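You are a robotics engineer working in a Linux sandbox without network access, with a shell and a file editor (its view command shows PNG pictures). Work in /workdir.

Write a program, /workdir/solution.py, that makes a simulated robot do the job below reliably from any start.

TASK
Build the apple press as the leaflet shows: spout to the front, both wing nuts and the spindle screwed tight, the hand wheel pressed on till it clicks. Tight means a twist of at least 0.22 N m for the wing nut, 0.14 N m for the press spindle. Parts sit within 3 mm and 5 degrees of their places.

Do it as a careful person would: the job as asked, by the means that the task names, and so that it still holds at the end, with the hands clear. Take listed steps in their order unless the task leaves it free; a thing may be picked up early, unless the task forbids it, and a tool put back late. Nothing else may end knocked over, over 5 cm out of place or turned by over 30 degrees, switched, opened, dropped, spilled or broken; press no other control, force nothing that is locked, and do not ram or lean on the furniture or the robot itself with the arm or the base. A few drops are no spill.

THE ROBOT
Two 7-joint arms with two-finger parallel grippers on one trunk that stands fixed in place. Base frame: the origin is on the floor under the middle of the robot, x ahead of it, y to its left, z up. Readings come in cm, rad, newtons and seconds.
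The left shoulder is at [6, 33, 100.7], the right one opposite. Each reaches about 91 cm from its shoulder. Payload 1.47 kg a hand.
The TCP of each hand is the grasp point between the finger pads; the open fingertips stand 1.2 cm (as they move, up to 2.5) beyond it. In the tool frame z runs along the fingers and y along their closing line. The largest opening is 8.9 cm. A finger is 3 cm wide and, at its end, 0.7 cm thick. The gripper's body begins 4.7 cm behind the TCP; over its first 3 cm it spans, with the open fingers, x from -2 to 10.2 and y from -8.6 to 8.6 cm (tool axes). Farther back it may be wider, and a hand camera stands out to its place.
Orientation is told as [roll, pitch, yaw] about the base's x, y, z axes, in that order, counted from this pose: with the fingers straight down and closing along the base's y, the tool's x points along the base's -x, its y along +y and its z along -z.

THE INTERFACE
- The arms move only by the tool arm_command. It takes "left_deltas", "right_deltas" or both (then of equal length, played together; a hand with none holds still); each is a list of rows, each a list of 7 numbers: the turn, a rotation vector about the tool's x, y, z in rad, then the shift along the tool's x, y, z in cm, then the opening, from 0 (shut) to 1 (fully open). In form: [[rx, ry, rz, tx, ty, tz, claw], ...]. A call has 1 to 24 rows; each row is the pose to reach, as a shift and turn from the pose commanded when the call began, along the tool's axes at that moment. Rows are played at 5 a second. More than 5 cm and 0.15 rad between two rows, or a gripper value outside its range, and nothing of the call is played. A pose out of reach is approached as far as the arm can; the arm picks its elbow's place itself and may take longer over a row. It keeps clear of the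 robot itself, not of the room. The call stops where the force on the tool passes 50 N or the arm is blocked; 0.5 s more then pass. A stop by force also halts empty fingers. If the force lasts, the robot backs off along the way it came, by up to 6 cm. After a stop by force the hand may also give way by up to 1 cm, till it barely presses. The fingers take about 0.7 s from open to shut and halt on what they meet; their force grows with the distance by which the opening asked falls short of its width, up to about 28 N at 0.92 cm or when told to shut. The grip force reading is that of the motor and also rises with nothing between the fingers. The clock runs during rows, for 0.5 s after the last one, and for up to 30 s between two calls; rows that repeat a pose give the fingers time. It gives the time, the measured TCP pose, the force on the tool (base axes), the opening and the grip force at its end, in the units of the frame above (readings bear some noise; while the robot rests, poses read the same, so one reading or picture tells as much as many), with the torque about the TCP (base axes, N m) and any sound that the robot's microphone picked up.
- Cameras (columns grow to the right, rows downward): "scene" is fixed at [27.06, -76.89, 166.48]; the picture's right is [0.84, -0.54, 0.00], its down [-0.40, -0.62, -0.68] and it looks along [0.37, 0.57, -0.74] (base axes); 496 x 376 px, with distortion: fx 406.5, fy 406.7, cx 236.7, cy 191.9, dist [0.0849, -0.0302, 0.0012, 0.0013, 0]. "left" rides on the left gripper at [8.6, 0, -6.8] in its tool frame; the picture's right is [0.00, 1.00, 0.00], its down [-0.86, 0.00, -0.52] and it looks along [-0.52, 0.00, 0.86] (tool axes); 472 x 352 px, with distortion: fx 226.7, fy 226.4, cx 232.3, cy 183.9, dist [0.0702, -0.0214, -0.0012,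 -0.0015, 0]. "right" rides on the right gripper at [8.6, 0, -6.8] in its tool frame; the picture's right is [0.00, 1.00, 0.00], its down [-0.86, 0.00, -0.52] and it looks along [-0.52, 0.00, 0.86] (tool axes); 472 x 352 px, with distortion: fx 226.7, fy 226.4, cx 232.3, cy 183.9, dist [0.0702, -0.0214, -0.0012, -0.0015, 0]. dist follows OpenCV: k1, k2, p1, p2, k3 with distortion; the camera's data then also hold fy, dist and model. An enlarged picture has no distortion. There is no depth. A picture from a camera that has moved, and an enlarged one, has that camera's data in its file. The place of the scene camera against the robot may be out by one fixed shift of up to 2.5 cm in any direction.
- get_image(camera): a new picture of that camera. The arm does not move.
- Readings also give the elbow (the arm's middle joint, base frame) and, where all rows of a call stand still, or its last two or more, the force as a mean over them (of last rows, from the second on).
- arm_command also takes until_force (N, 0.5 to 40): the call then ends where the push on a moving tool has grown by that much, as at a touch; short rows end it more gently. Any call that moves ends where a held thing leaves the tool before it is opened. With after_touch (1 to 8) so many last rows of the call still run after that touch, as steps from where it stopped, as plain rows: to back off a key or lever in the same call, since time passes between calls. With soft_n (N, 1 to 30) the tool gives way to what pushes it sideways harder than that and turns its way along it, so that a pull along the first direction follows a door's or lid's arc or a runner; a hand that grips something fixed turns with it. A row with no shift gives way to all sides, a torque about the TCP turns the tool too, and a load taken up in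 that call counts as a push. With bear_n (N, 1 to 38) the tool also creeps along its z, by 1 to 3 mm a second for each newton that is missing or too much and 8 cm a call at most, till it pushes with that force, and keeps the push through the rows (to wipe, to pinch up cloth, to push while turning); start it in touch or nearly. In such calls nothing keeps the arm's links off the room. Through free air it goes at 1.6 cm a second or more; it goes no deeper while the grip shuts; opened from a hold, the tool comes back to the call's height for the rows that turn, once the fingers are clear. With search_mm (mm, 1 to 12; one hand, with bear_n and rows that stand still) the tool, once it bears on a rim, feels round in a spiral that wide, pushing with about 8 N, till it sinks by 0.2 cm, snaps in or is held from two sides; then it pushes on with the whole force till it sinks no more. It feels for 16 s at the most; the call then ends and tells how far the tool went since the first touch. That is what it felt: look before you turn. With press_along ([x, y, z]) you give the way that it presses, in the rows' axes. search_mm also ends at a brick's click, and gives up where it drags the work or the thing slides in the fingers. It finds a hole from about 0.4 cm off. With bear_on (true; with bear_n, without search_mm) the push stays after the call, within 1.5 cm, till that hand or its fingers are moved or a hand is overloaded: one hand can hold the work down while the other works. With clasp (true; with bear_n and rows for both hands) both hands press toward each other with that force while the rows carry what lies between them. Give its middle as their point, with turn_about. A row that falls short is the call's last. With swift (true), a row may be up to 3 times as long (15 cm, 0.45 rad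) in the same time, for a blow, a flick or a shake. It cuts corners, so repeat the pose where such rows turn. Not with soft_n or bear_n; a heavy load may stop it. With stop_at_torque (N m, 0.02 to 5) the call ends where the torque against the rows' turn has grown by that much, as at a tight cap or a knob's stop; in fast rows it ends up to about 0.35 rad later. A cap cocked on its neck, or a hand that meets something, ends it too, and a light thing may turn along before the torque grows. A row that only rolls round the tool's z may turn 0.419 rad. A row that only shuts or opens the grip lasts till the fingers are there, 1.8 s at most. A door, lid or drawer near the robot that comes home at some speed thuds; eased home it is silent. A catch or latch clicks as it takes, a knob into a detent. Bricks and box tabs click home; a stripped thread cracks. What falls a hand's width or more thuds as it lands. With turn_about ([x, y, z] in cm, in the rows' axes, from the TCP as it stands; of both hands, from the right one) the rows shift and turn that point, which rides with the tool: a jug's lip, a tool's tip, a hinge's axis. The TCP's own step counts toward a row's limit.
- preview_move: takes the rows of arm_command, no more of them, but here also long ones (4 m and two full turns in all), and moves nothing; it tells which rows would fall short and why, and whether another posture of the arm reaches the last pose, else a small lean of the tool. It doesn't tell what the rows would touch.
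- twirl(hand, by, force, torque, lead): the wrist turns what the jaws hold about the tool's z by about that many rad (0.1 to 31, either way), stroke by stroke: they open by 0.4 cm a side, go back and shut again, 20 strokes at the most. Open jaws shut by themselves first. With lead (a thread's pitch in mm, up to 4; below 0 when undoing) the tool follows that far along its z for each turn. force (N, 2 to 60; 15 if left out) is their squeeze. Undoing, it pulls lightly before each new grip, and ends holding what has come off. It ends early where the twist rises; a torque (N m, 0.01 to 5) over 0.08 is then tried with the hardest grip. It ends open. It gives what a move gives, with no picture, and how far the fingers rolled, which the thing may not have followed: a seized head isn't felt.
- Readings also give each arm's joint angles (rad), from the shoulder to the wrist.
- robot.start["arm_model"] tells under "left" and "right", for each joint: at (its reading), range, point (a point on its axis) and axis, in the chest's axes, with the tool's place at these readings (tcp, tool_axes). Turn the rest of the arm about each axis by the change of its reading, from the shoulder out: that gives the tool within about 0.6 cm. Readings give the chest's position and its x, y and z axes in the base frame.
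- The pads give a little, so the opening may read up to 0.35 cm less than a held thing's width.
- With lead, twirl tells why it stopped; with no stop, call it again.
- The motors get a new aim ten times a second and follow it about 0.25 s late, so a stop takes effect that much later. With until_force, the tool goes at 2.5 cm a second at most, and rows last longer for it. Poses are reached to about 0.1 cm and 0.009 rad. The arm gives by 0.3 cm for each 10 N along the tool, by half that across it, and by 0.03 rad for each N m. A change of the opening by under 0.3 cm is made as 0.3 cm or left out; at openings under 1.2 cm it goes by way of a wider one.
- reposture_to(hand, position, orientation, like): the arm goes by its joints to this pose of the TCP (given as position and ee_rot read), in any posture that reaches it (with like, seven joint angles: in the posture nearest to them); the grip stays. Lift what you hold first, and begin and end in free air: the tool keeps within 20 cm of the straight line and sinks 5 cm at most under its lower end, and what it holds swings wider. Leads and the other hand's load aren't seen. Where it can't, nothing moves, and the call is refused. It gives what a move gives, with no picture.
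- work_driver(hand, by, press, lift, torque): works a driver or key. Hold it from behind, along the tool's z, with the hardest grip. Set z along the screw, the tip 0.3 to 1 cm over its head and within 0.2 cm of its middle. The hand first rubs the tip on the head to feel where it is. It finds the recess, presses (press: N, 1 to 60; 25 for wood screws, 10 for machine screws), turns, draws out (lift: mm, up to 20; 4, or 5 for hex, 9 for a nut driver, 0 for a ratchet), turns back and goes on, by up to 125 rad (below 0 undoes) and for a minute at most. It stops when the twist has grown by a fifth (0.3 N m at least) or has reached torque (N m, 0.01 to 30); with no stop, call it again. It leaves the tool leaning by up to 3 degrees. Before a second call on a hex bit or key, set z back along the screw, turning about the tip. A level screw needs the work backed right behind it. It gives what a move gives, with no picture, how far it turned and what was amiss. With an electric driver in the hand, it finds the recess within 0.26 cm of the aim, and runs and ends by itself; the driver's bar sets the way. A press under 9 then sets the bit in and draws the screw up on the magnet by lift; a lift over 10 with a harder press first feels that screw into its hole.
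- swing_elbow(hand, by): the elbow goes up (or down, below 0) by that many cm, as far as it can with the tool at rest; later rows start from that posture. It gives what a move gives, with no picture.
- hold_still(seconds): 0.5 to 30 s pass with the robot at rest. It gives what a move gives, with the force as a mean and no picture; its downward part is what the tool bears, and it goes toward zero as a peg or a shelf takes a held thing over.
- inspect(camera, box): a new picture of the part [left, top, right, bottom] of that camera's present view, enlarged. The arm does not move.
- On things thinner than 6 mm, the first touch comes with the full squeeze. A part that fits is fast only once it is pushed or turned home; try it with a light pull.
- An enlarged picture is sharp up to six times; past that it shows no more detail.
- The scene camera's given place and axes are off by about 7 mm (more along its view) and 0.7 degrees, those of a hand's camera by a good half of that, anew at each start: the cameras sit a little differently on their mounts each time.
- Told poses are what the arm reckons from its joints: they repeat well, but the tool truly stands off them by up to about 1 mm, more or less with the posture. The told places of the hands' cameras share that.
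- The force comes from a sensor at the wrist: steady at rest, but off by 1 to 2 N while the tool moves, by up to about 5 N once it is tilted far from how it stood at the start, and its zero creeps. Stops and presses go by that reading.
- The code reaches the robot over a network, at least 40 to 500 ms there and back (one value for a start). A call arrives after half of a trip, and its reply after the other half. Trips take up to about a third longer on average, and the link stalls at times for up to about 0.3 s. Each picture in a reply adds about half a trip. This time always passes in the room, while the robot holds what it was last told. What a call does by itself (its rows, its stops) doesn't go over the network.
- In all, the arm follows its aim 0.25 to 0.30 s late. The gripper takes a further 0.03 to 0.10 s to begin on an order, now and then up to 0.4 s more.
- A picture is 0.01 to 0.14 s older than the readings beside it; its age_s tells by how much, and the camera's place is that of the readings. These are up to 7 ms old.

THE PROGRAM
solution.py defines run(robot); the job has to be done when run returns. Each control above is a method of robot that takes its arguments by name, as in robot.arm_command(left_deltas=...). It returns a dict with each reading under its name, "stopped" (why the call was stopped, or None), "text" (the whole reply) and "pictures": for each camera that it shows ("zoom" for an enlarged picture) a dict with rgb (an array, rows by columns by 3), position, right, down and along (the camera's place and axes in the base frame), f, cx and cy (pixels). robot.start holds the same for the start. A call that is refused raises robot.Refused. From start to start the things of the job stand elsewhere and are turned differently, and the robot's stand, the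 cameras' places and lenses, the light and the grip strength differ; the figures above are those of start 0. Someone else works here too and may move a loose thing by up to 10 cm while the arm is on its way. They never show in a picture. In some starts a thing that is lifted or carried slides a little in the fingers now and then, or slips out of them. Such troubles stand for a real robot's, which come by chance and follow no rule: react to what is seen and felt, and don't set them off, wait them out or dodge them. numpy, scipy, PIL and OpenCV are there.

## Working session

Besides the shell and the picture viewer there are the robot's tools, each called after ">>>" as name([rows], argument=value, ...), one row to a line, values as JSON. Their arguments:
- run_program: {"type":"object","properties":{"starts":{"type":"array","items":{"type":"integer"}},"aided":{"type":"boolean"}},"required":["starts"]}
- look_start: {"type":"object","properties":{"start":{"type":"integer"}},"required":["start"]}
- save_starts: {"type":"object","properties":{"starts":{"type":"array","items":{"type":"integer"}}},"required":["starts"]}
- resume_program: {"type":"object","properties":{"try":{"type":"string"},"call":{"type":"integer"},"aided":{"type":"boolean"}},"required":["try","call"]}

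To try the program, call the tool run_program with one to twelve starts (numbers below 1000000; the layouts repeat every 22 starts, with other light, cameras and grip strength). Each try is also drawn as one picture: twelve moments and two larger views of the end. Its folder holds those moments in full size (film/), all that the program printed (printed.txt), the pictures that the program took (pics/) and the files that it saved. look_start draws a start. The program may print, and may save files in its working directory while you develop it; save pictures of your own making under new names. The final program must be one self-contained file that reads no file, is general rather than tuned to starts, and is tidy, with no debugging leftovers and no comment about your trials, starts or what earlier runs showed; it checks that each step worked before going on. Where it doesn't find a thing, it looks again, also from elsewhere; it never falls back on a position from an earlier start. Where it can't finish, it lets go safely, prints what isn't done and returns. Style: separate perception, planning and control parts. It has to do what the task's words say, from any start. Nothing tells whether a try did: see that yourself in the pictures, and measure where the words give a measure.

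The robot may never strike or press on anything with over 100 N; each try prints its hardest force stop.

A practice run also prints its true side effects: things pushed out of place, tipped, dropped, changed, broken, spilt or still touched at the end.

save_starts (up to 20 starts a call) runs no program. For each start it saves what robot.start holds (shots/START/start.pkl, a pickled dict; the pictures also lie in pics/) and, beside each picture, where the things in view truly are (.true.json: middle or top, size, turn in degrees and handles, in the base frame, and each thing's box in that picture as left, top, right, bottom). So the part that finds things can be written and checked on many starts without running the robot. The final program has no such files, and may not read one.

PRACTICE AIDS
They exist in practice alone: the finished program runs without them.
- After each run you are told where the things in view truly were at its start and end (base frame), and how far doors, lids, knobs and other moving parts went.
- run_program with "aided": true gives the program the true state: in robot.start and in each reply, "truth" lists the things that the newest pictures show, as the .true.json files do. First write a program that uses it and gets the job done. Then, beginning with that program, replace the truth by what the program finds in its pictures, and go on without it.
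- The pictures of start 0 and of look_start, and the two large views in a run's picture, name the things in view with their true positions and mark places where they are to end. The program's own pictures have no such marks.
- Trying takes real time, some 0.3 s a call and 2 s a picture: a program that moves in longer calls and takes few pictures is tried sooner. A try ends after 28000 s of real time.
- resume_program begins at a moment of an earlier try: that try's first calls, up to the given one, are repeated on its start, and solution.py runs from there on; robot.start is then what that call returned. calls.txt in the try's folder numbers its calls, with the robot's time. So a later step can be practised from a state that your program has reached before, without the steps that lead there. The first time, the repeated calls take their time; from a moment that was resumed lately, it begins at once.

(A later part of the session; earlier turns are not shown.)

```bash
cd /workdir && cat src/b_parts.py src/i_handling.py
```

```text
# ======================================================================================
# Catalogue: the parts of the press and the hand
# ======================================================================================

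POST_X, POST_TOP, ROD_TOP, BASE_TOP = 10.76, 9.5, 17.9, 1.29
PAN_FLOOR, DISC_FACE, DISC_TOP, SLOT_RADIUS, SLOT_FLOOR = 0.4, 1.8, 3.2, 4.9, 0.6
STAVE_LENGTH, SPACER_LENGTH, BEAM_TOP, BUSH_TOP = 7.5, 4.0, 2.4, 3.2
THREAD_LENGTH, COLLAR_TOP, PIN_TOP, HOLDER_FLOOR = 5.1, 6.7, 8.08, 0.8
HOOP_RECESS, HUB_TOP = 1.4, 2.6
BEAM_LEVEL, NUT_SLIDE, SPINDLE_SLIDE, SNAP_DEPTH = POST_TOP + SPACER_LENGTH, 1.25, 4.1, 0.12
FLIP = turn(x=PI)


@dataclass
class Site:
    """A place where the jaws can close on a part: across the y of `at`, coming along its -z or askew of it.

    The fingertips reach one of the `depths` beyond it; askew, the pads may stand off sideways by `offsets`.
    With `sink`, they are lowered that much more, so as to sweep the table as they shut.
    """
    at: np.ndarray
    width: float
    depths: tuple
    cost: float = 0.0
    askew: float = 90 * DEG
    offsets: tuple = (0, 0.5, 0.95)
    sink: float = 0.0


@dataclass
class Kind:
    """A kind of thing.

    `stances` are the ways it can rest on the table, each with the range of yaws that change its outline much;
    `spins` are turns about its own axis that show only in details, and `twins` are turns that leave it the same.
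    `tipped` lists leaning poses from which it falls upright when it is let go.
    """
    name: str
    shape: Shape
    colour: str
    stances: list
    twins: list = field(default_factory=lambda: [EYE])
    sites: list = field(default_factory=list)
    count: int = 1
    spins: list = field(default_factory=list)
    tipped: list = field(default_factory=list)

    @property
    def steady(self):
        """The stances in which it may be set down for a while, each with the range of yaws that differ."""
        return {"pan": [(EYE, 2 * PI)], "hoop": [(EYE, PI)], "disc": [(EYE, PI / 4)], "plate": self.stances[:1],
                "spacer": self.stances[:1], "stave": self.stances[:1], "nut": self.stances[:1]}.get(self.name, self.stances)


def turns(count, flips=False):
    return [turn(z=2 * PI * k / count) @ flip for k in range(count) for flip in ([EYE, flips] if flips is not False else [EYE])]


def spins(period, step=3):
    return [turn(z=a * DEG) for a in np.arange(0, period, step)]


def on_side(height, lean=0.0):
    return shift(z=height) @ turn(x=PI / 2 - lean)


def base_kind():
    solids = [Solid("green", 0, BASE_TOP, outline=rectangle(13, 9.5, 1.95, 5), bevel=(0, 0.15))]
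    for side in (-1, 1):
        post = shift(side * POST_X)
        solids += [Solid("green", BASE_TOP, 1.9, 1.19, bevel=(0, 0.3), at=post),
                   Solid("steel", BASE_TOP, POST_TOP, 0.9, at=post), Solid("steel", POST_TOP, ROD_TOP, 0.37, at=post)]
        solids += [Solid("green", BASE_TOP, 2.47, 0.46, bevel=(0, 0.3), at=shift(side * x, y))
                   for x, y in ((1.52, -8.55), (7.1, 4.97))]
    label = line_mark(rectangle(3.0, 1.13), BASE_TOP, 0.2, shift(8.54, -7.84))
    sites = [Site(shift(side * POST_X, 0, POST_TOP - 1.2) @ spin, 1.8, (1.4,), 0.0, 45 * DEG, (0,))
             for side in (-1, 1) for spin in turns(24)[:12]]
    return Kind("base", Shape(solids, 0.4, [label]), "green", [(EYE, PI)], sites=sites, spins=turns(2))


def pan_kind():
    solids = [Solid("white", 0, 2.19, 8.0, 7.69), Solid("blue", 2.19, 2.4, 8.0, 7.69),
              Solid("white", PAN_FLOOR, 1.1, 0.8, bevel=(0, 0.2)),
              Solid("white", 7.9, 11.2, 0.6, at=shift(z=0.84) @ turn(x=PI / 2))]
    shape = Shape(solids + [Solid("white", 0, PAN_FLOOR, 7.9)], 0.4, drawn=solids)
    sites = [Site(spin @ shift(0, 7.77, 1.5), 0.47, (0.85, 0.6, 0.35), askew=40 * DEG) for spin in turns(24)]
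    return Kind("pan", shape, "blue", [(EYE, 0)], sites=sites, spins=spins(360))


def slot(k):
    return turn(z=k * PI / 4) @ shift(0, SLOT_RADIUS, SLOT_FLOOR)


def disc_kind():
    solids = [Solid("wood", 0, DISC_FACE, 6.3, bevel=(0, 0.08)), Solid("wood", DISC_FACE, DISC_TOP, 1.58, bevel=(0, 0.1))]
    slots = [line_mark(rectangle(1.62, 0.42), DISC_FACE - SLOT_FLOOR, 0.25, slot(k)) for k in range(8)]
    sites = [Site(shift(z=2.55) @ turn(z=k * PI / 12), 3.16, (0.6, 0.35), askew=45 * DEG) for k in range(3)]
    return Kind("disc", Shape(solids, 0.3, slots), "wood", [(EYE, 0)], turns(8), sites, spins=spins(45))


def stave_kind():
    twins = turns(2, about((0, 0, STAVE_LENGTH / 2), FLIP))
    end = edge_rows(spread((1.57, -0.3, 0.03), (1.57, 0.3, 0.03), 0.15), (0, 1, 0), (1, 0, 0), -UP, True)
    shape = Shape([Solid("wood", 0, STAVE_LENGTH, outline=rectangle(1.6, 0.4, 0.1), bevel=(0.1, 0.1))], 0.2,
                  [moved_rows(twin, end) for twin in twins])
    sites = [Site(shift(z=6.3), 0.8, (1.0, 0.5)),
             Site(shift(z=6.4) @ turn(z=PI / 2), 3.2, (0.9, 0.4, 0.1), 0.8, offsets=(0, 0.5, -0.8, -1.2))]
    stances = [(on_side(0.4), PI), (on_side(1.6) @ turn(z=PI / 2), PI), (EYE, PI)]
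    return Kind("stave", shape, "wood", stances, twins, sites, 8)


def hoop_kind():
    wall, flange = Solid("red", 0, 1.62, 6.02, 5.8), Solid("red", HOOP_RECESS, 1.62, 6.0, 4.7)
    lugs = [Solid("red", 0.2, 1.4, outline=rectangle(0.8, 1.05, 0.1), bevel=(0.08, 0.08), at=spin @ shift(0, 6.75)) for spin in turns(2)]
    opening = flange.edges(0.3)
    opening = opening[(np.hypot(opening[:, 0], opening[:, 1]) < 5) & (opening[:, 12] > 0)]
    shape = Shape([wall, flange] + lugs, 0.3, [opening], [Solid("red", 0, 1.62, 6.02)] + lugs)
    sites = [Site(shift(0, y, 1.0) @ turn(z=PI / 2), 1.6, (0.8, 0.5, 0.25), 0.5, 50 * DEG) for y in (7.1, 7.7)]
    sites += [Site(turn(z=a * DEG) @ shift(0, 5.34, 1.0), 1.45, (0.8, 0.4), 3.0, 50 * DEG) for a in range(30, 151, 15)]
    return Kind("hoop", shape, "red", [(EYE, 0)], turns(2), sites, spins=spins(180))


def plate_kind():
    solids = [Solid("wood", 0, 1.18, 4.35, bevel=(0.1, 0.1)), Solid("wood", 1.18, 6.1, 1.59, bevel=(0, 0.2)),
              Solid("steel", 6.1, 6.2, 1.04)]
    return Kind("plate", Shape(solids, 0.25), "wood", [(EYE, 0), (on_side(3.92, 29.5 * DEG) @ shift(z=-0.3), 2 * PI)],
                turns(24), [Site(shift(z=4.8), 3.18, (1.3, 0.7))])


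def spacer_kind():
    ends = [round_mark(0.54, 0, 0.15, at) for at in (shift(z=SPACER_LENGTH), FLIP)]
    shape = Shape([Solid("brass", 0, SPACER_LENGTH, 1.09)], 0.15, ends)
    return Kind("spacer", shape, "brass", [(EYE, 0), (on_side(1.09), PI)],
                turns(24, about((0, 0, SPACER_LENGTH / 2), FLIP)),
                [Site(shift(z=3.0), 2.18, (1.0, 0.5), offsets=(0, 0.5, -0.7))], 2)


def beam_kind():
    solids = [block("green", (-12.6, 12.6), (-1.7, 1.7), (0, BEAM_TOP)), Solid("brass", BEAM_TOP, BUSH_TOP, 1.4)]
    marks = [round_mark(0.65, BUSH_TOP, 0.2)]
    marks += [round_mark(r, BEAM_TOP, 0.2, shift(side * POST_X)) for side in (-1, 1) for r in (0.7, 0.41)]
    return Kind("beam", Shape(solids, 0.35, marks), "green", [(EYE, PI)], turns(2),
                [Site(shift(z=1.5), 3.4, (1.2, 0.7), askew=40 * DEG)])


def nut_kind():
    wing = [(0.8, 0.27), (1.95, 0.77), (2.25, 1.87), (1.72, 2.24), (0.8, 1.37)]
    solids = [Solid("steel", 0, 1.32, 0.9, 0.52)]
    solids += [Solid("steel", -0.17, 0.17, outline=wing, at=spin @ turn(x=PI / 2)) for spin in turns(2)]
    rolls = [turn(z=-17.5 * DEG), turn(z=17.5 * DEG)]
    sites = [Site(shift(z=1.87) @ turn(z=PI / 2), 4.5, (1.2, 0.7, 0.5, 0.35), offsets=(0, 0.5, -0.5, -0.7, -0.9))]
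    sites += [Site(roll @ shift(z=2.2) @ turn(z=PI / 2) @ turn(y=side * PI / 2), 4.4, (0.74,), 2.0, 0, sink=0.4)
              for roll in rolls for side in (-1, 1)]
    stances = [(EYE, PI)] + [(on_side(0.9) @ roll, 2 * PI) for roll in [EYE] + rolls]
    return Kind("nut", Shape(solids, 0.1), "steel", stances, turns(2), sites, 2, tipped=[about((0, 0.9, 0), turn(x=-32 * DEG))])


def spindle_kind():
    solids = [Solid("steel", 0, THREAD_LENGTH, 0.56, bevel=(0.1, 0)),
              Solid("steel", THREAD_LENGTH, COLLAR_TOP, outline=polygon(1.4, 12), at=turn(z=PI / 12)),
              Solid("steel", COLLAR_TOP, PIN_TOP, 0.49, bevel=(0, 0.15))]
    sites = [Site(shift(z=COLLAR_TOP - 0.8), 2.7, (0.9, 0.5), offsets=(0, 0.5, -0.5, -0.9)),
             Site(shift(z=PIN_TOP - 0.6), 0.98, (0.5,), 1.5, offsets=(0, 1.2)),
             Site(shift(z=THREAD_LENGTH - 1.7), 1.16, (0.5,), 2.0, offsets=(0, -0.9))]
    return Kind("spindle", Shape(solids, 0.15), "steel", [(on_side(0.55, 9 * DEG), 2 * PI)], turns(12), sites, spins=spins(30, 5))


def wheel_kind():
    solids = [Solid("red", 0, 1.0, 4.57, 3.77, bevel=(0.23, 0.23)), Solid("red", 0, HUB_TOP, 1.3, bevel=(0, 0.23))]
    solids += [Solid("red", 1.2, 3.9, 0.3, at=spin @ shift(z=0.55) @ turn(y=PI / 2)) for spin in turns(5)]
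    sites = [Site(shift(z=1.8) @ turn(z=k * 14.4 * DEG), 2.6, (0.7, 0.4), askew=45 * DEG) for k in range(5)]
    return Kind("wheel", Shape(solids, 0.25), "red", [(EYE, 0)], turns(5), sites, spins=spins(72, 4))


def rack_slots(rack):
    return [rack @ shift(4.6 * (i - 1.5), y, 0.6) for i in range(4) for y in (-3.2, 3.2)]


KINDS = {kind.name: kind for kind in (
    base_kind(), beam_kind(), pan_kind(), disc_kind(), hoop_kind(), wheel_kind(), plate_kind(),
    Kind("rack", Shape([block("brown", (-9.5, 9.5), (-5, 5), (0, 1.8))], 0.4), "brown", [(EYE, PI)], turns(2)),
    stave_kind(),
    Kind("holder", Shape([Solid("brown", 0, 2.8, 2.2)], 0.2, [round_mark(0.65, 2.8, 0.2)]), "brown", [(EYE, 0)]),
    spacer_kind(), spindle_kind(), nut_kind())}

FULL_OPENING = 8.88
CAMERA_MOUNT = shift(8.63, 0, -6.8) @ turn(y=-31.25 * DEG) @ turn(z=PI / 2)


def fingertip(opening):
    """How far the fingertips stand beyond the TCP; the linkage carries them forward as it shuts."""
    return np.sqrt(5.5 ** 2 - (opening / 2 - 0.893) ** 2) - 2.97


@functools.lru_cache(None)
def finger_outline(opening):
    """The two fingers as the hand's camera sees them, in the tool frame."""
    tip, solids = fingertip(opening) - 0.04, []
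    for side in turns(2):
        at = side @ shift(0, opening / 2, tip) @ turn(x=-PI / 2)
        solids += [Solid("black", 0, 0.23, outline=rectangle(1.51, 1.876, 0.284, 3) + (0, 1.95), bevel=(0.05, 0), at=at),
                   Solid("black", 0.23, 0.705, outline=rectangle(1.584, 1.95, 0.334, 3) + (0, 1.95), at=at),
                   Solid("black", 0.705, 1.36, outline=rectangle(0.857, 2, 0.686, 4) + (0, 2.8), at=at)]
    shape = Shape(solids, 0.12)
    shape.edges = shape.edges[shape.edges[:, 2] > tip - 2.9]
    shape.edges[:, 12] = 0
    return shape


@functools.lru_cache(None)
def finger_screen(opening):
    """Blocks that cover all that the fingers hide in the hand's picture, in the tool frame."""
    tip, y, solids = fingertip(opening), opening / 2, []
    for side in turns(2):
        solids += [block("black", (-1.65, 1.65), (y - 0.03, y + 0.8), (tip - 4.0, tip + 0.05), side),
                   block("black", (-0.95, 0.95), (y, y + 1.45), (tip - 4.0, tip - 0.7), side),
                   block("black", (-1.6, 1.6), (y - 0.1, y + 2.0), (tip - 6.0, tip - 3.8), side),
                   block("black", (-1.6, 1.6), (0.5 * y - 0.3, y + 5.0), (tip - 9.0, tip - 4.8), side)]
    return Shape(solids, 3.0, drawn=[])


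@functools.lru_cache(None)
def hand_balls(opening):
    """Balls (x, y, z, radius) that cover the hand, in the tool frame; those on the pads have no radius."""
    tip, y = fingertip(opening), opening / 2
    pad = [(x, tip - d) for x in np.linspace(-1.55, 1.55, 6) for d in np.arange(0, 4, 0.62)]
    pad = [(0.92 * x, z - 0.1) if abs(x) > 1.5 and z == tip else (x, z) for x, z in pad]
    half = [(x, y + out, z, 0) for x, z in pad for out in (0, 0.7)]
    half += [(x, y + 1.36, tip - d, 0) for x in (-0.7, 0, 0.7) for d in np.arange(1.0, 4.2, 0.6)]
    knuckle, elbow = np.array([y + 1.1, tip - 4.7]), np.array([0.8 * y + 4.3, tip - 6.7 - 0.25 * y])
    links = np.vstack([np.linspace(knuckle, elbow, 7), np.linspace(elbow, (4.5, -8.5), 4)])
    half += [(x, *p, 0.75) for p in links for x in (-0.4, 0.4)]
    half += [(x, *p, 0.7) for p in np.linspace(knuckle, (1.8, -5.2), 5) for x in (-0.8, 0.8)]
    half += [(x * (1.2 + 0.16 * d), side * (4.1 - 0.06 * d), -5.7 - d, 1.0) for d in np.arange(0, 10, 1.5)
             for x, side in ((-1, 0.15), (-1, 0.5), (-1, 0.9), (0, 1), (1, 0.9), (1, 0.5), (1, 0.15), (0, 0.3))]
    half += [(x, side, -5.1, 0.5) for x in (-1.6, 0, 1.6) for side in (0.4, 1.3, 2.2, 3.1)]
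    half = np.array(half)
    rest = [(9.2, 0, -8.1, 2.0), (-4.4, 0, -11.9, 2.6), (0, 0, -17, 4.4), (0, 0, -21, 4.4), (0, 0, -24.5, 4.6)]
    rest += [(*p, 1.0) for p in np.linspace((8, 0, -9), (3, 0, -12.2), 5)]
    return np.vstack([half, half * (1, -1, 1, 1), rest])


# ======================================================================================
# Control: taking parts up, putting them down, screwing and pressing
# ======================================================================================

TOUCH, BUMP, DRAG = 5.0, 8.0, 38.0
SEATED, MOST_GIVE = 0.4, 4.4


@dataclass(frozen=True)
class Thread:
    """The pitch (mm) of a screw, and the torque (N m) with which it is tightened."""
    pitch: float
    torque: float


def between_pads(hand, thing, hold):
    """A thing's pose in the hand, once the jaws have pushed it to their middle."""
    grasp = inv(hand.pose) @ thing.pose
    return shift(y=-apply(grasp, hold.grip.site.at[:3, 3])[1]) @ grasp


class Handler:
    """Takes parts from berth to berth and fastens them, checking each stage by sight and touch."""

    def __init__(self, mover, lookout):
        self.mover, self.lookout = mover, lookout
        self.scene, self.planner, self.hands = mover.scene, mover.planner, mover.hands

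    def reach_for(self, thing, hold, spreads=ON_LEVEL):
        """Brings an open hand round a thing, by a fresh look at it, and gives that hand."""
        hand, thing.pose = self.hands[hold.hand], hold.part
        with self.planner.on_trial(hold):
            self.mover.travel(hand, hold.standoff, hold.joints, hold.opening)
            if not self.lookout.sight(hand, thing, spreads):
                raise Lost(thing)
        tool = thing.pose @ hold.grip.tool
        if gap(tool, hold.tool)[0] > 0.8 or gap(tool, hold.tool)[1] > 6 * DEG:
            raise Trouble("the %s stands otherwise than was planned for" % thing.kind.name)
        tool = shift(z=-hold.grip.site.sink) @ tool
        hand.go(shift(*hold.away) @ tool)
        if hand.feel(tool, SLOW, BUMP) and hand.feel(tool, SLOW, BUMP):
            self.back_off(hand, thing, hold)
        return hand

    def back_off(self, hand, thing, hold):
        hand.open_to(hold.opening)
        hand.go(shift(*hold.away) @ thing.pose @ hold.grip.tool)
        self.planner.ban(hold)
        raise Lost(thing, "could not be gripped")

    def grip(self, thing, hold):
        hand = self.reach_for(thing, hold)
        hand.open_to(0)
        width = hold.grip.site.width
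        if abs(hand.width - width + 0.1) > min(0.4, 0.6 * width):
            self.back_off(hand, thing, hold)
        return hand

    def take(self, thing, move):
        hand = self.grip(thing, move.take)
        self.mover.sounds.clear()
        hand.load, hand.grasp, hand.span, thing.host = thing, between_pads(hand, thing, move.take), hand.width, None
        hand.go(shift(z=move.source.entry + HOVER) @ hand.aim, 2 * SLOW)
        self.lookout.check_grasp(hand)
        return hand

    def aim(self, hand, berth, pose, spreads):
        """Where the load has to go, by a fresh look at it and at what is to receive it."""
        self.lookout.check_grasp(hand)
        if berth.host is None:
            return pose
        before = berth.host.pose
        self.lookout.check_host(hand, berth.host, spreads)
        return berth.host.pose @ inv(before) @ pose

    def lower(self, hand, pose, entry):
        """Lowers the load to a pose till it bears, and gives by how much it stands proud."""
        tool = pose @ inv(hand.grasp)
        hand.go(shift(z=entry + 0.4) @ tool, SLOW)
        heights = np.arange(entry + 0.4, -1.2, -CREEP)
        heights = heights[(heights > entry - 0.6) | (heights < 0.6) | (np.arange(len(heights)) % 3 == 0)]
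        proud = np.inf
        for _ in range(4):
            hand.follow(shifted(tool, heights[heights < hand.aim[2, 3] - tool[2, 3], None] * UP), until_force=TOUCH)
            before, proud = proud, hand.load.pose[2, 3] - pose[2, 3]
            if proud < 0.12 or before - proud < 0.08:
                break
        return proud

    def insert(self, hand, berth, pose):
        """Lowers the load into a berth, feeling for the way in if need be. Gives the pose reached, or None."""
        for spreads in (NEAR_LEVEL, ON_LEVEL):
            pose = self.aim(hand, berth, pose, spreads)
            if self.lower(hand, pose, berth.entry) < (SEATED if berth.host else HOVER):
                return pose
            if berth.host:
                hand.seek(BUMP, 3)
                proud = hand.load.pose[2, 3] - pose[2, 3]
                if proud < SEATED:
                    hand.feel(shift(z=proud) @ pose @ inv(hand.grasp), CREEP, 3.0)
                    return pose
            hand.go(shift(z=pose[2, 3] + berth.entry + HOVER - hand.load.pose[2, 3]) @ hand.aim, SLOW)
        return None

    def let_go(self, hand, hold):
        hand.relax()
        hand.load = None
        hand.open_to(hold.opening)
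        hand.go(shift(*hold.away) @ hand.aim, 2 * SLOW)

    def put(self, hand, hold, berth):
        """Leaves the load in a berth."""
        thing = hand.load
        self.mover.travel(hand, shift(z=berth.entry + HOVER) @ hold.part @ inv(hand.grasp), hold.joints)
        pose = self.insert(hand, berth, hold.part)
        if pose is None:
            self.planner.ban(hold)
            raise Lost(berth.host or thing, "did not take the " + thing.kind.name if berth.host else "found no footing")
        self.let_go(hand, hold)
        thing.pose, thing.host = pose @ inv(hold.part) @ berth.rest, berth.host
        if not (self.lookout.sight(hand, thing, AS_LEFT) or self.lookout.confirm(thing, AS_LEFT)):
            raise Lost(thing)

    def carry(self, thing, plan):
        """Makes the move that `plan` gives."""
        move = self.planner.routable(thing, plan)
        self.put(self.take(thing, move), move.leave, move.target)
        return move

    def bring(self, thing, goal):
        """Brings a part to its goal, changing the grip on the way where that is needed."""
        for _ in range(4):
            if self.carry(thing, lambda: self.planner.next_move(thing, goal)).target is goal:
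                return
        raise Trouble("the %s did not get to its place" % thing.kind.name)

    def nudge(self, thing, hold, change):
        """Slides a part a little on its seat."""
        before = thing.pose
        try:
            hand = self.grip(thing, hold)
            hand.go(change @ thing.pose @ inv(between_pads(hand, thing, hold)), CREEP)
            self.let_go(hand, hold)
            self.scene.move(thing, change @ thing.pose)
        finally:
            thing.pose = nearest_twin(thing.kind, thing.pose, before)

    def set_down(self, hand):
        """Lays whatever the jaws still hold on a free part of the table, and opens them."""
        thing = hand.load
        hand.span = 0.0
        hand.call("hold_still", seconds=1.0)
        if hand.width > 0.15:
            self.mover.travel(hand, *self.planner.free_ground(hand.name, hand.pose, hand.balls, [thing]))
            hand.feel(shift(z=-4 * HOVER) @ hand.aim, SLOW / 2, TOUCH)
            hand.relax()
        hand.load = None
        hand.open_to(hand.width + 2.4)

    def pull(self, base, hold, offset):
        """Drags the base by one of its posts; the aim runs ahead, as the arm gives under the load."""
        hand = self.grip(base, hold)
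        start, way = hand.aim, unit(offset)
        for _ in range(4):
            missing = min(way @ (offset - (hand.pose - start)[:3, 3]), MOST_GIVE - gap(hand.aim, hand.pose)[0])
            if missing < 0.3 or hand.feel(shift(*missing * way) @ hand.aim, SLOW, DRAG):
                break
        moved = (hand.pose - start)[:3, 3] * (1, 1, 0)
        post = np.argmin(np.linalg.norm(posts_of(base.pose) - start[:3, 3], axis=1))
        base.pose = dragged(base.pose, post, moved)[-1]
        self.let_go(hand, hold)
        if not self.lookout.sight(hand, base, reach=1.5):
            raise Lost(base)

    def screw(self, thing, seat, thread):
        """Turns a part that stands on its thread till it is tight on its seat."""
        hold = self.planner.turning_hold(thing, seat)
        hand = self.reach_for(thing, hold, ON_AXIS)
        for _ in range(16):
            tight = hand.twirl(4 * PI, thread.pitch, thread.torque)
            height = (hand.pose @ inv(hold.grip.tool))[2, 3]
            thing.pose = shift(*thing.pose[:2, 3], height) @ turn(z=yaw_of(hand.pose @ inv(hold.grip.tool)))
            seen = self.lookout.sight(hand, thing, ON_AXIS)
            if tight or not seen:
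                break
            hand.go(thing.pose @ hold.grip.tool, SLOW)
        hand.open_to(hold.opening)
        hand.go(shift(*hold.away) @ hand.aim, 2 * SLOW)
        if not (tight and abs(thing.pose[2, 3] - seat[2, 3]) < SEATED):
            raise Trouble("the %s is not tight on its seat" % thing.kind.name)

    def press(self, thing, seat):
        """Pushes a part home with the shut fingers, harder and harder till it is heard to snap on."""
        hold = self.planner.turning_hold(thing, seat)
        hand, top = self.hands[hold.hand], corners_of(thing)[:, 2].max()
        tool = shift(z=top + fingertip(0) - hold.tool[2, 3]) @ hold.tool
        self.mover.travel(hand, shift(z=HOVER) @ tool, hold.joints, 0)
        hand.open_to(0)
        hand.feel(shift(z=-HOVER) @ tool, SLOW / 2, TOUCH)
        for force in (20.0, 30.0, 40.0, None):
            if not self.mover.heard_snap():
                hand.relax()
                hand.follow(line(hand.aim, shift(z=-MOST_GIVE) @ hand.aim, 0.21), **({"until_force": force} if force else {}))
        hand.relax()
        hand.go(shift(z=3.0) @ tool, 2 * SLOW)
        if not self.mover.heard_snap():
            raise Trouble("the %s did not snap on" % thing.kind.name)
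        thing.pose = shift(z=seat[2, 3] - thing.pose[2, 3]) @ thing.pose
```

```bash
cd /workdir && cat src/j_assembly.py src/g_control.py; cat tools/env.py
```

```text
# ======================================================================================
# Control: the steps of the leaflet
# ======================================================================================

ATTEMPTS = 10
CONCENTRIC, TRUE_DISTANCE, TRUE_ANGLE = ("pan", "disc", "hoop", "plate"), 0.15, 2 * DEG


@dataclass(eq=False)
class Step:
    """A part goes to `place` in the frame of its host, over the length `entry`.

    A part that is fastened first rests higher by `travel`; it is then screwed down or, with no thread, pressed down.
    """
    title: str
    part: str
    host: str = None
    place: np.ndarray = None
    entry: float = 0.0
    travel: float = 0.0
    thread: Thread = None


def leaflet():
    sides = {"first": -POST_X, "second": POST_X}
    yield Step("base within reach", "base")
    yield Step("juice pan", "pan", "base", shift(z=BASE_TOP), 1.3)
    yield Step("basket disc", "disc", "pan", shift(z=PAN_FLOOR), 1.2)
    for number, k in enumerate((2, 6, 1, 3, 5, 7, 0, 4), 1):
        yield Step("stave %d" % number, "stave", "disc", slot(k), DISC_FACE - SLOT_FLOOR)
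    yield Step("basket hoop", "hoop", "disc", shift(z=SLOT_FLOOR + STAVE_LENGTH - HOOP_RECESS), HOOP_RECESS)
    yield Step("pressing plate", "plate", "base", shift(z=BASE_TOP + PAN_FLOOR + DISC_TOP), 5.2)
    for side, x in sides.items():
        yield Step(side + " spacer", "spacer", "base", shift(x, 0, POST_TOP), ROD_TOP - POST_TOP)
    yield Step("cross beam", "beam", "base", shift(z=BEAM_LEVEL), ROD_TOP - BEAM_LEVEL)
    for side, x in sides.items():
        seat = BEAM_LEVEL + BEAM_TOP
        yield Step(side + " wing nut", "nut", "base", shift(x, 0, seat), NUT_SLIDE, ROD_TOP - NUT_SLIDE - seat, Thread(1.25, 0.32))
    yield Step("spindle", "spindle", "beam", shift(z=BUSH_TOP - THREAD_LENGTH), SPINDLE_SLIDE,
               THREAD_LENGTH - SPINDLE_SLIDE, Thread(1.75, 0.21))
    yield Step("hand wheel", "wheel", "spindle", shift(z=COLLAR_TOP), PIN_TOP - COLLAR_TOP - SNAP_DEPTH, SNAP_DEPTH)


def true_place(thing, base):
    """The pose in which a round part stands in the middle of the base, and square to it if that shows."""
    return shift(*base.pose[:2, 3], thing.pose[2, 3]) @ turn(z=yaw_of(base.pose if thing.kind.spins else thing.pose))


class Assembly:
    """Works through the leaflet, and tries a step again when something has gone wrong."""

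    def __init__(self, robot):
        self.mover = Mover(robot)
        self.lookout = Lookout(self.mover)
        self.handler = Handler(self.mover, self.lookout)
        self.scene, self.planner = self.mover.scene, self.mover.planner
        self.steps, self.fitted, self.finished = list(leaflet()), {}, {}

    def undone(self):
        return [step for step in self.steps if self.finished.get(step) not in self.scene.things]

    def place_base(self):
        scene, planner, base = self.scene, self.planner, self.scene.one("base")
        walk = Walk(planner)
        way = walk.plan()
        keep_out = [(base.kind.shape, pose) for pose in way[::3] + way[-1:]]
        for thing in [t for t in scene.things if t is not base and t.kind.sites and walk.room(way, [t]).min() < 1.0]:
            self.handler.carry(thing, lambda: planner.move_aside(thing, keep_out))
        for _ in range(20):
            pull = walk.shortfall(base.pose) > 0 and walk.next_pull(base.pose, scene.things, (7, 5, 3, 1.5))
            if not pull:
                break
            self.handler.pull(base, walk.hold(*pull), pull[1])
        return base

    def fit_part(self, step):
        """Brings a part to where it rests before it is fastened, and checks that it sits there."""
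        scene, host, place = self.scene, self.scene.one(step.host), shift(z=step.travel) @ step.place
        goal = Berth(host.pose @ place, step.entry, host)
        loose = scene.of(step.part, False)
        thing = self.planner.easiest([t for t in loose if t.host is host] or loose, goal)
        self.handler.bring(thing, goal)
        distance, angle = gap(thing.pose, host.pose @ place)
        if step.part not in CONCENTRIC and (distance > 0.25 or angle > 3.5 * DEG):
            raise Trouble("the %s sits askew" % step.part)
        return thing

    def true_up(self):
        """Centres on the base the round parts, which have some play in their seats; the lowest comes first."""
        base = self.scene.one("base")
        things = [thing for name in CONCENTRIC for thing in self.scene.of(name, True)]
        for _ in range(5):
            self.lookout.compare(base, things)
            for thing in things:
                place = true_place(thing, base)
                distance, angle = gap(thing.pose, place)
                hold = (distance > TRUE_DISTANCE or angle > TRUE_ANGLE) and self.planner.holds(thing, Berth(thing.pose)).best()
                if hold:
                    self.handler.nudge(thing, hold, place @ inv(thing.pose))
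                    break
            else:
                return

    def work_on(self, step):
        scene = self.scene
        if self.fitted.get(step) not in scene.things:
            if not scene.of(step.part, False):
                self.lookout.find(KINDS[step.part])
            self.fitted[step] = self.fit_part(step) if step.host else self.place_base()
            self.fitted[step].placed = True
        thing = self.fitted[step]
        if step.thread:
            self.handler.screw(thing, thing.host.pose @ step.place, step.thread)
        elif step.travel:
            self.handler.press(thing, thing.host.pose @ step.place)
        elif step.part in CONCENTRIC:
            self.true_up()
        self.finished[step] = thing

    def free_hands(self):
        """Sets down what is still held, and gives those things."""
        loads = [(hand, hand.load) for hand in self.mover.hands.values() if hand.load]
        for hand, _ in loads:
            self.handler.set_down(hand)
        return [load for _, load in loads]

    def attempt(self, step, lost):
        """One attempt at a step; `lost` lists the things that have to be looked for first."""
        try:
            for thing in self.free_hands():
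                lost[:] = [other for other in lost if other is not thing] + [thing]
            while lost:
                self.lookout.recover(lost.pop())
            self.work_on(step)
            self.planner.banned.clear()
        except Trouble as trouble:
            print("%s: %s" % (step.title, trouble))
            lost += [trouble.thing] if isinstance(trouble, Lost) else []

    def build(self):
        self.mover.unfold()
        self.lookout.get_bearings()
        self.go_on()

    def go_on(self):
        attempts, lost = collections.Counter(), []
        while (steps := self.undone()) and attempts[steps[0]] < ATTEMPTS:
            attempts[steps[0]] += 1
            self.attempt(steps[0], lost)

    def withdraw(self):
        """Lets go of everything and takes the hands out of the way."""
        with contextlib.suppress(Trouble):
            self.free_hands()
        for hand in self.mover.hands.values():
            with contextlib.suppress(Trouble):
                self.mover.rest(hand)


def run(robot):
    assembly = Assembly(robot)
    try:
        assembly.build()
    except Trouble as trouble:
        print(trouble)
    finally:
        assembly.withdraw()
    undone = assembly.undone()
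    print("Not done: " + ", ".join(step.title for step in undone) if undone else "The press is built.")


# ======================================================================================
# Control: moving the hands
# ======================================================================================

FAST, STEADY, SLOW, CREEP = 3.0, 1.0, 0.35, 0.1
ROW_TURN, ROWS_PER_CALL = 0.11, 22
DOWN = turn(y=PI)


def line(start, goal, step):
    """Poses on the straight way between two poses, at most `step` apart."""
    distance, angle = gap(start, goal)
    count = int(max(distance / step, angle / ROW_TURN)) + 1
    return [blend(start, goal, (k + 1) / count) for k in range(count)]


def outward(x, y, z, tilt):
    """A tool pose with the camera on the far side and the fingers tilted away from the robot."""
    return shift(x, y, z) @ turn(z=PI) @ turn(y=tilt) @ DOWN


class Hand:
    """One arm with its gripper and camera.

    `aim` is the pose last commanded, `load` the thing that the hand holds, `grasp` that thing's pose in it,
    and `span` the opening with which it was taken.
    """

    def __init__(self, robot, readings, sounds, name, arm):
        self.robot, self.readings, self.sounds, self.name, self.arm = robot, readings, sounds, name, arm
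        self.lens = {key: value for key, value in robot.start["pictures"][name].items() if key != "rgb"}
        self.mount, self.balance = CAMERA_MOUNT, 1.0
        self.aim, self.claw, self.load, self.grasp, self.span = self.pose, 1.0, None, EYE, 0.0
        self.rest = outward(40, 1.5 * arm.shoulder[1], 112, 25 * DEG)

    def read(self, key):
        return np.array(self.readings[self.name + "_" + key], float)

    @property
    def pose(self):
        return frame(self.read("position"), Rotation.from_euler("xyz", self.read("ee_rot")).as_matrix().T) @ DOWN

    @property
    def joints(self):
        return self.read("joint angles")

    @property
    def width(self):
        return float(self.read("grip_width"))

    @property
    def balls(self):
        return hand_with(self.width, (self.load.kind.shape, self.grasp) if self.load else None)

    def call(self, control, **arguments):
        """Calls a control of the robot and keeps its readings. Gives why it was stopped, or None."""
        try:
            reply = getattr(self.robot, control)(**arguments)
        except self.robot.Refused as refusal:
            raise Trouble("%s was refused: %s" % (control, refusal))
        self.readings.update(reply)
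        self.sounds.append(str(reply.get("heard", "")))
        if self.load:
            self.load.pose = self.pose @ self.grasp
            if "left the tool" in (reply["stopped"] or "") or self.width < 0.8 * self.span - 0.1:
                self.aim = self.pose
                raise Lost(self.load, "slipped")
        return reply["stopped"]

    def rows(self, steps, **guards):
        """Plays rows of (turn, shift), and rests at the last."""
        rows = [[*map(float, step), self.claw] for step in steps]
        return self.call("arm_command", **{self.name + "_deltas": rows + 2 * rows[-1:]}, **guards)

    def follow(self, poses, **guards):
        """Leads the tool through poses, one a row. Gives why it was stopped, or None."""
        for first in range(0, len(poses), ROWS_PER_CALL):
            path = np.array([self.aim, *poses[first:first + ROWS_PER_CALL]])
            stopped = self.rows([(*rotvec(step), *step[:3, 3]) for step in inv(self.aim) @ path[1:]], **guards)
            if stopped:
                way = [pose for a, b in zip(path, path[1:]) for pose in [a, *line(a, b, 0.05)]]
                self.aim = min(way, key=lambda pose: np.linalg.norm((pose - self.pose)[:3, 3])) if guards else self.pose
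                return stopped
            self.aim = path[-1]
        return None

    def pass_through(self, poses):
        """Follows poses in free air, checks that the last is reached, and corrects the reckoned aim by it."""
        stopped = self.follow(poses)
        miss = inv(self.aim) @ self.pose
        shifts, angles = (error - np.clip(error, -grain, grain) for error, grain in ((miss[:3, 3], 0.08), (rotvec(miss), 0.006)))
        self.aim = self.aim @ shift(*shifts) @ turn(*angles)
        if stopped or gap(self.pose, poses[-1])[0] > 1.0:
            raise Trouble("the %s hand did not arrive: %s" % (self.name, stopped or "out of reach"))

    def go(self, goal, step=STEADY):
        distance, angle = gap(self.aim, goal)
        if distance > 0.03 or angle > 0.003:
            self.pass_through(line(self.aim, goal, step))

    def feel(self, goal, step, force):
        """Moves toward a pose till something is touched, and tells whether it was."""
        return self.follow(line(self.aim, goal, step), until_force=force) is not None

    def seek(self, force, width):
        """Bears down, and feels round in a spiral (mm wide) till the load sinks in."""
        self.rows([np.zeros(6)], bear_n=force, search_mm=width, press_along=(-self.aim[2, :3]).tolist())
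        self.aim = self.pose

    def twirl(self, angle, lead, torque):
        """Turns a screw stroke by stroke, and tells whether it took the torque. The jaws end open."""
        stopped = self.call("twirl", hand=self.name, by=angle, lead=float(np.sign(angle) * lead), torque=torque)
        self.aim, self.claw = self.pose, self.width / FULL_OPENING
        return "torque asked" in (stopped or "")

    def relax(self):
        """Stops pushing: the aim goes to where the tool is."""
        if gap(self.aim, self.pose)[0] > 0.15:
            self.follow(line(self.aim, self.pose, SLOW))

    def swing(self, first, last):
        """Leads the tool along the way that it takes when all joints turn at once between two postures."""
        tools = self.arm.chain(np.linspace(first, last, 21))[0]
        steps = np.array([gap(a, b) for a, b in zip(tools, tools[1:])])
        count = 2 + int(1.25 * 20 * (steps / (FAST, ROW_TURN)).max())
        shares = np.linspace(0, 1, count + 1)[1:, None]
        self.pass_through(self.arm.chain(first + (last - first) * (shares - 0.04 * np.sin(2 * PI * shares)))[0])

    def take_posture(self, pose, joints):
        angles = Rotation.from_matrix((pose @ DOWN)[:3, :3]).as_euler("xyz")
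        self.call("reposture_to", hand=self.name, position=pose[:3, 3].tolist(), orientation=angles.tolist(), like=joints.tolist())
        self.call("hold_still", seconds=0.6)
        self.aim = pose if gap(pose, self.pose)[0] < 0.2 else self.pose

    def open_to(self, opening):
        claw = float(np.clip(opening / FULL_OPENING, 0, 1))
        if abs(claw - self.claw) > 0.01:
            self.claw = claw
            self.rows([np.zeros(6)])

    def picture(self, box):
        return self.robot.inspect(camera=self.name, box=[int(side) for side in box])["pictures"]["zoom"]

    def view_of(self, picture, tool, opening, distance=48.0):
        return View(picture, tool @ self.mount, [(finger_screen(round(opening, 1)), tool)], self.balance, distance)

    def pixels(self, points):
        """Where points lie in the camera's whole, distorted picture."""
        p = apply(inv(self.pose @ self.mount), points)
        flat = np.clip(p[:, :2] / np.maximum(p[:, 2:], 1.0), -1.2, 1.2)
        squares, (k1, k2) = (flat ** 2).sum(1, keepdims=True), self.lens["dist"][:2]
        return flat * (1 + k1 * squares + k2 * squares ** 2) * self.lens["f"] + (self.lens["cx"], self.lens["cy"])

    def look(self, points, margin=1.0):
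        """An enlarged view that takes in the points, as far as the camera sees them."""
        pixels, size = self.pixels(points), np.array(self.robot.start["pictures"][self.name]["rgb"].shape[1::-1])
        distance = max(5.0, apply(inv(self.pose @ self.mount), np.mean(points, axis=0))[2])
        border = margin * self.lens["f"] / distance
        low, high = np.clip(pixels.min(0) - border, 0, size), np.clip(pixels.max(0) + border, 0, size)
        half = size * np.clip(((high - low) / size).max(), 1 / 6, 1) / 2
        centre = np.clip((low + high) / 2, half, size - half)
        return self.view_of(self.picture([*centre - half, *centre + half]), self.pose, self.width, distance)


class Mover:
    """Moves the hands about the scene, one at a time, while the other rests at its side."""

    def __init__(self, robot):
        self.readings, self.sounds = dict(robot.start), []
        chest = frame(robot.start["chest position"], robot.start["chest axes"])
        arms = {name: Arm(robot.start["arm_model"][name], chest) for name in ("right", "left")}
        self.hands = {name: Hand(robot, self.readings, self.sounds, name, arm) for name, arm in arms.items()}
        self.scene = Scene()
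        self.planner = Planner(arms, self.scene)

    def heard_snap(self):
        return any("snap" in sound or "click" in sound for sound in self.sounds)

    def unfold(self):
        """Brings both arms to rest, in the kind of posture that the planner reckons with."""
        for hand in self.hands.values():
            hand.take_posture(hand.rest, hand.arm.solve(hand.rest)[0][0])

    def rest(self, hand):
        if gap(hand.pose, hand.rest)[0] > 3:
            self._travel(hand, hand.rest, hand.arm.solve(hand.rest)[0][0])

    def travel(self, hand, goal, joints=None, opening=None):
        """Goes through free air to a pose, and on the way sets the fingers of an empty hand."""
        for other in self.hands.values():
            if other is not hand:
                self.rest(other)
        self._travel(hand, goal, hand.arm.solve(goal, joints)[0][0], opening)

    def _travel(self, hand, goal, joints, opening=None):
        arriving = hand.balls if opening is None else hand_with(opening)
        out, postures, into = self.planner.route(hand.name, (hand.aim, hand.joints, hand.balls), (goal, joints, arriving), [hand.load])
        hand.go(out, STEADY if hand.load else 2 * STEADY)
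        if opening is not None:
            hand.claw = min(1.0, opening / FULL_OPENING)
        for first, last in zip(postures, postures[1:]):
            hand.swing(first, last)
        if np.abs(hand.joints - postures[-1]).max() > 0.5:
            hand.take_posture(into, postures[-1])
        hand.go(goal, STEADY)
import os,sys,glob,json,pickle,time; os.environ['OMP_NUM_THREADS']='1'; os.environ['OPENBLAS_NUM_THREADS']='1'
sys.path.insert(0,'/workdir/tools')
for _f in sorted(glob.glob('/workdir/src/[a-z]_*.py')): exec(compile(open(_f).read(),_f,'exec'))
cv2.setNumThreads(1); np.set_printoptions(suppress=True,linewidth=200,precision=3)
from mont import mont
def load(run,n):
    d=pickle.load(open(glob.glob(f'/workdir/runs/{run}/v{n:03d}.pkl')[0],'rb')); d['pic']=list(d['pictures'].values())[0]; return d
def toolpose(d):
    h=d['hand']; T=shift(*d[h+'_position']); T[:3,:3]=Rotation.from_euler('xyz',d[h+'_ee_rot']).as_matrix()@np.diag([-1,1,-1]); return T
def truth(s):
    T={}
    for c in('scene','left','right'):
        for t in json.load(open(f'/workdir/shots/{s}/pics/000_{c}.true.json'))['things']: T[(t['name'],tuple(t['centre']))]=t
    out=[]
    for t in T.values():
        n=t['name'].split()[-1]; P=shift(*t['centre'][:2],t['foot_top_z'][0])@turn(z=t['yaw']*DEG)
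        out.append((n,P@shift(0,1.6) if n=='pan' else P))
    return out
def draw(v,items,sc=1.0,col=(0,255,0)):
    im=cv2.resize(np.clip(v.rgb[:,:,::-1],0,255).astype('u1'),None,fx=sc,fy=sc,interpolation=cv2.INTER_CUBIC)
    for sh,po in items:
        P,_=v.contour(sh,po,[o for o in items if o[1] is not po])
        for x,y in (v.project(P)+.5)*sc-.5: cv2.circle(im,(int(round(x*16)),int(round(y*16))),9,col,-1,cv2.LINE_AA,4)
    return im
def vload(run,n):
    d=pickle.load(open(glob.glob(f'/workdir/runs/{run}*/v{n:04d}.pkl')[0],'rb'))
    v=View(d,d['tool']@d['mount'],[(finger_screen(round(d['width'],1)),d['tool'])],1.0,d['distance']); v.d=d
    v.rgb=v.rgb*np.float32(d['balance']); v.things=[Thing(KINDS[k],p,pl) for k,p,pl in d['things']]; return v
def bgr(v,gamma=1.0): return (255*(np.clip(v.rgb[:,:,::-1],0,255)/255)**gamma).astype('u1')
def sload(run,tag):
    st=pickle.load(open(glob.glob(f'/workdir/runs/{run}*/state_{tag}.pkl')[0],'rb'))
    s0=st['start']; chest=frame(s0['chest position'],s0['chest axes'])
    arms={n:Arm(s0['arm_model'][n],chest) for n in('right','left')}
    sc=Scene(st['level'],Solid('table',0,200,outline=st['table']),[Thing(KINDS[k],p,pl) for k,p,pl in st['things']])
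    for t,k in zip(sc.things,st.get('hosts',[])): t.host=None if k is None else sc.things[k]
    return Planner(arms,sc),sc
def chain(pl,thing,goal):
    for k in range(4):
        t=time.time(); m=pl.next_move(thing,goal)
        if m is None: print('  NONE %.1fs'%(time.time()-t)); return False
        print('  c%.1f %s w%.1f t%.0f>%.0f'%(m.cost,m.take.hand,m.take.grip.site.width,180-tilt_of(m.take.tool)/DEG,180-tilt_of(m.leave.tool)/DEG),m.leave.part[:3,3].round(1),'tilt %.0f'%(tilt_of(m.leave.part)/DEG),m.target is goal,'%.1fs'%(time.time()-t))
        thing.pose,thing.host=m.leave.part,m.target.host
        if m.target is goal: return True
```

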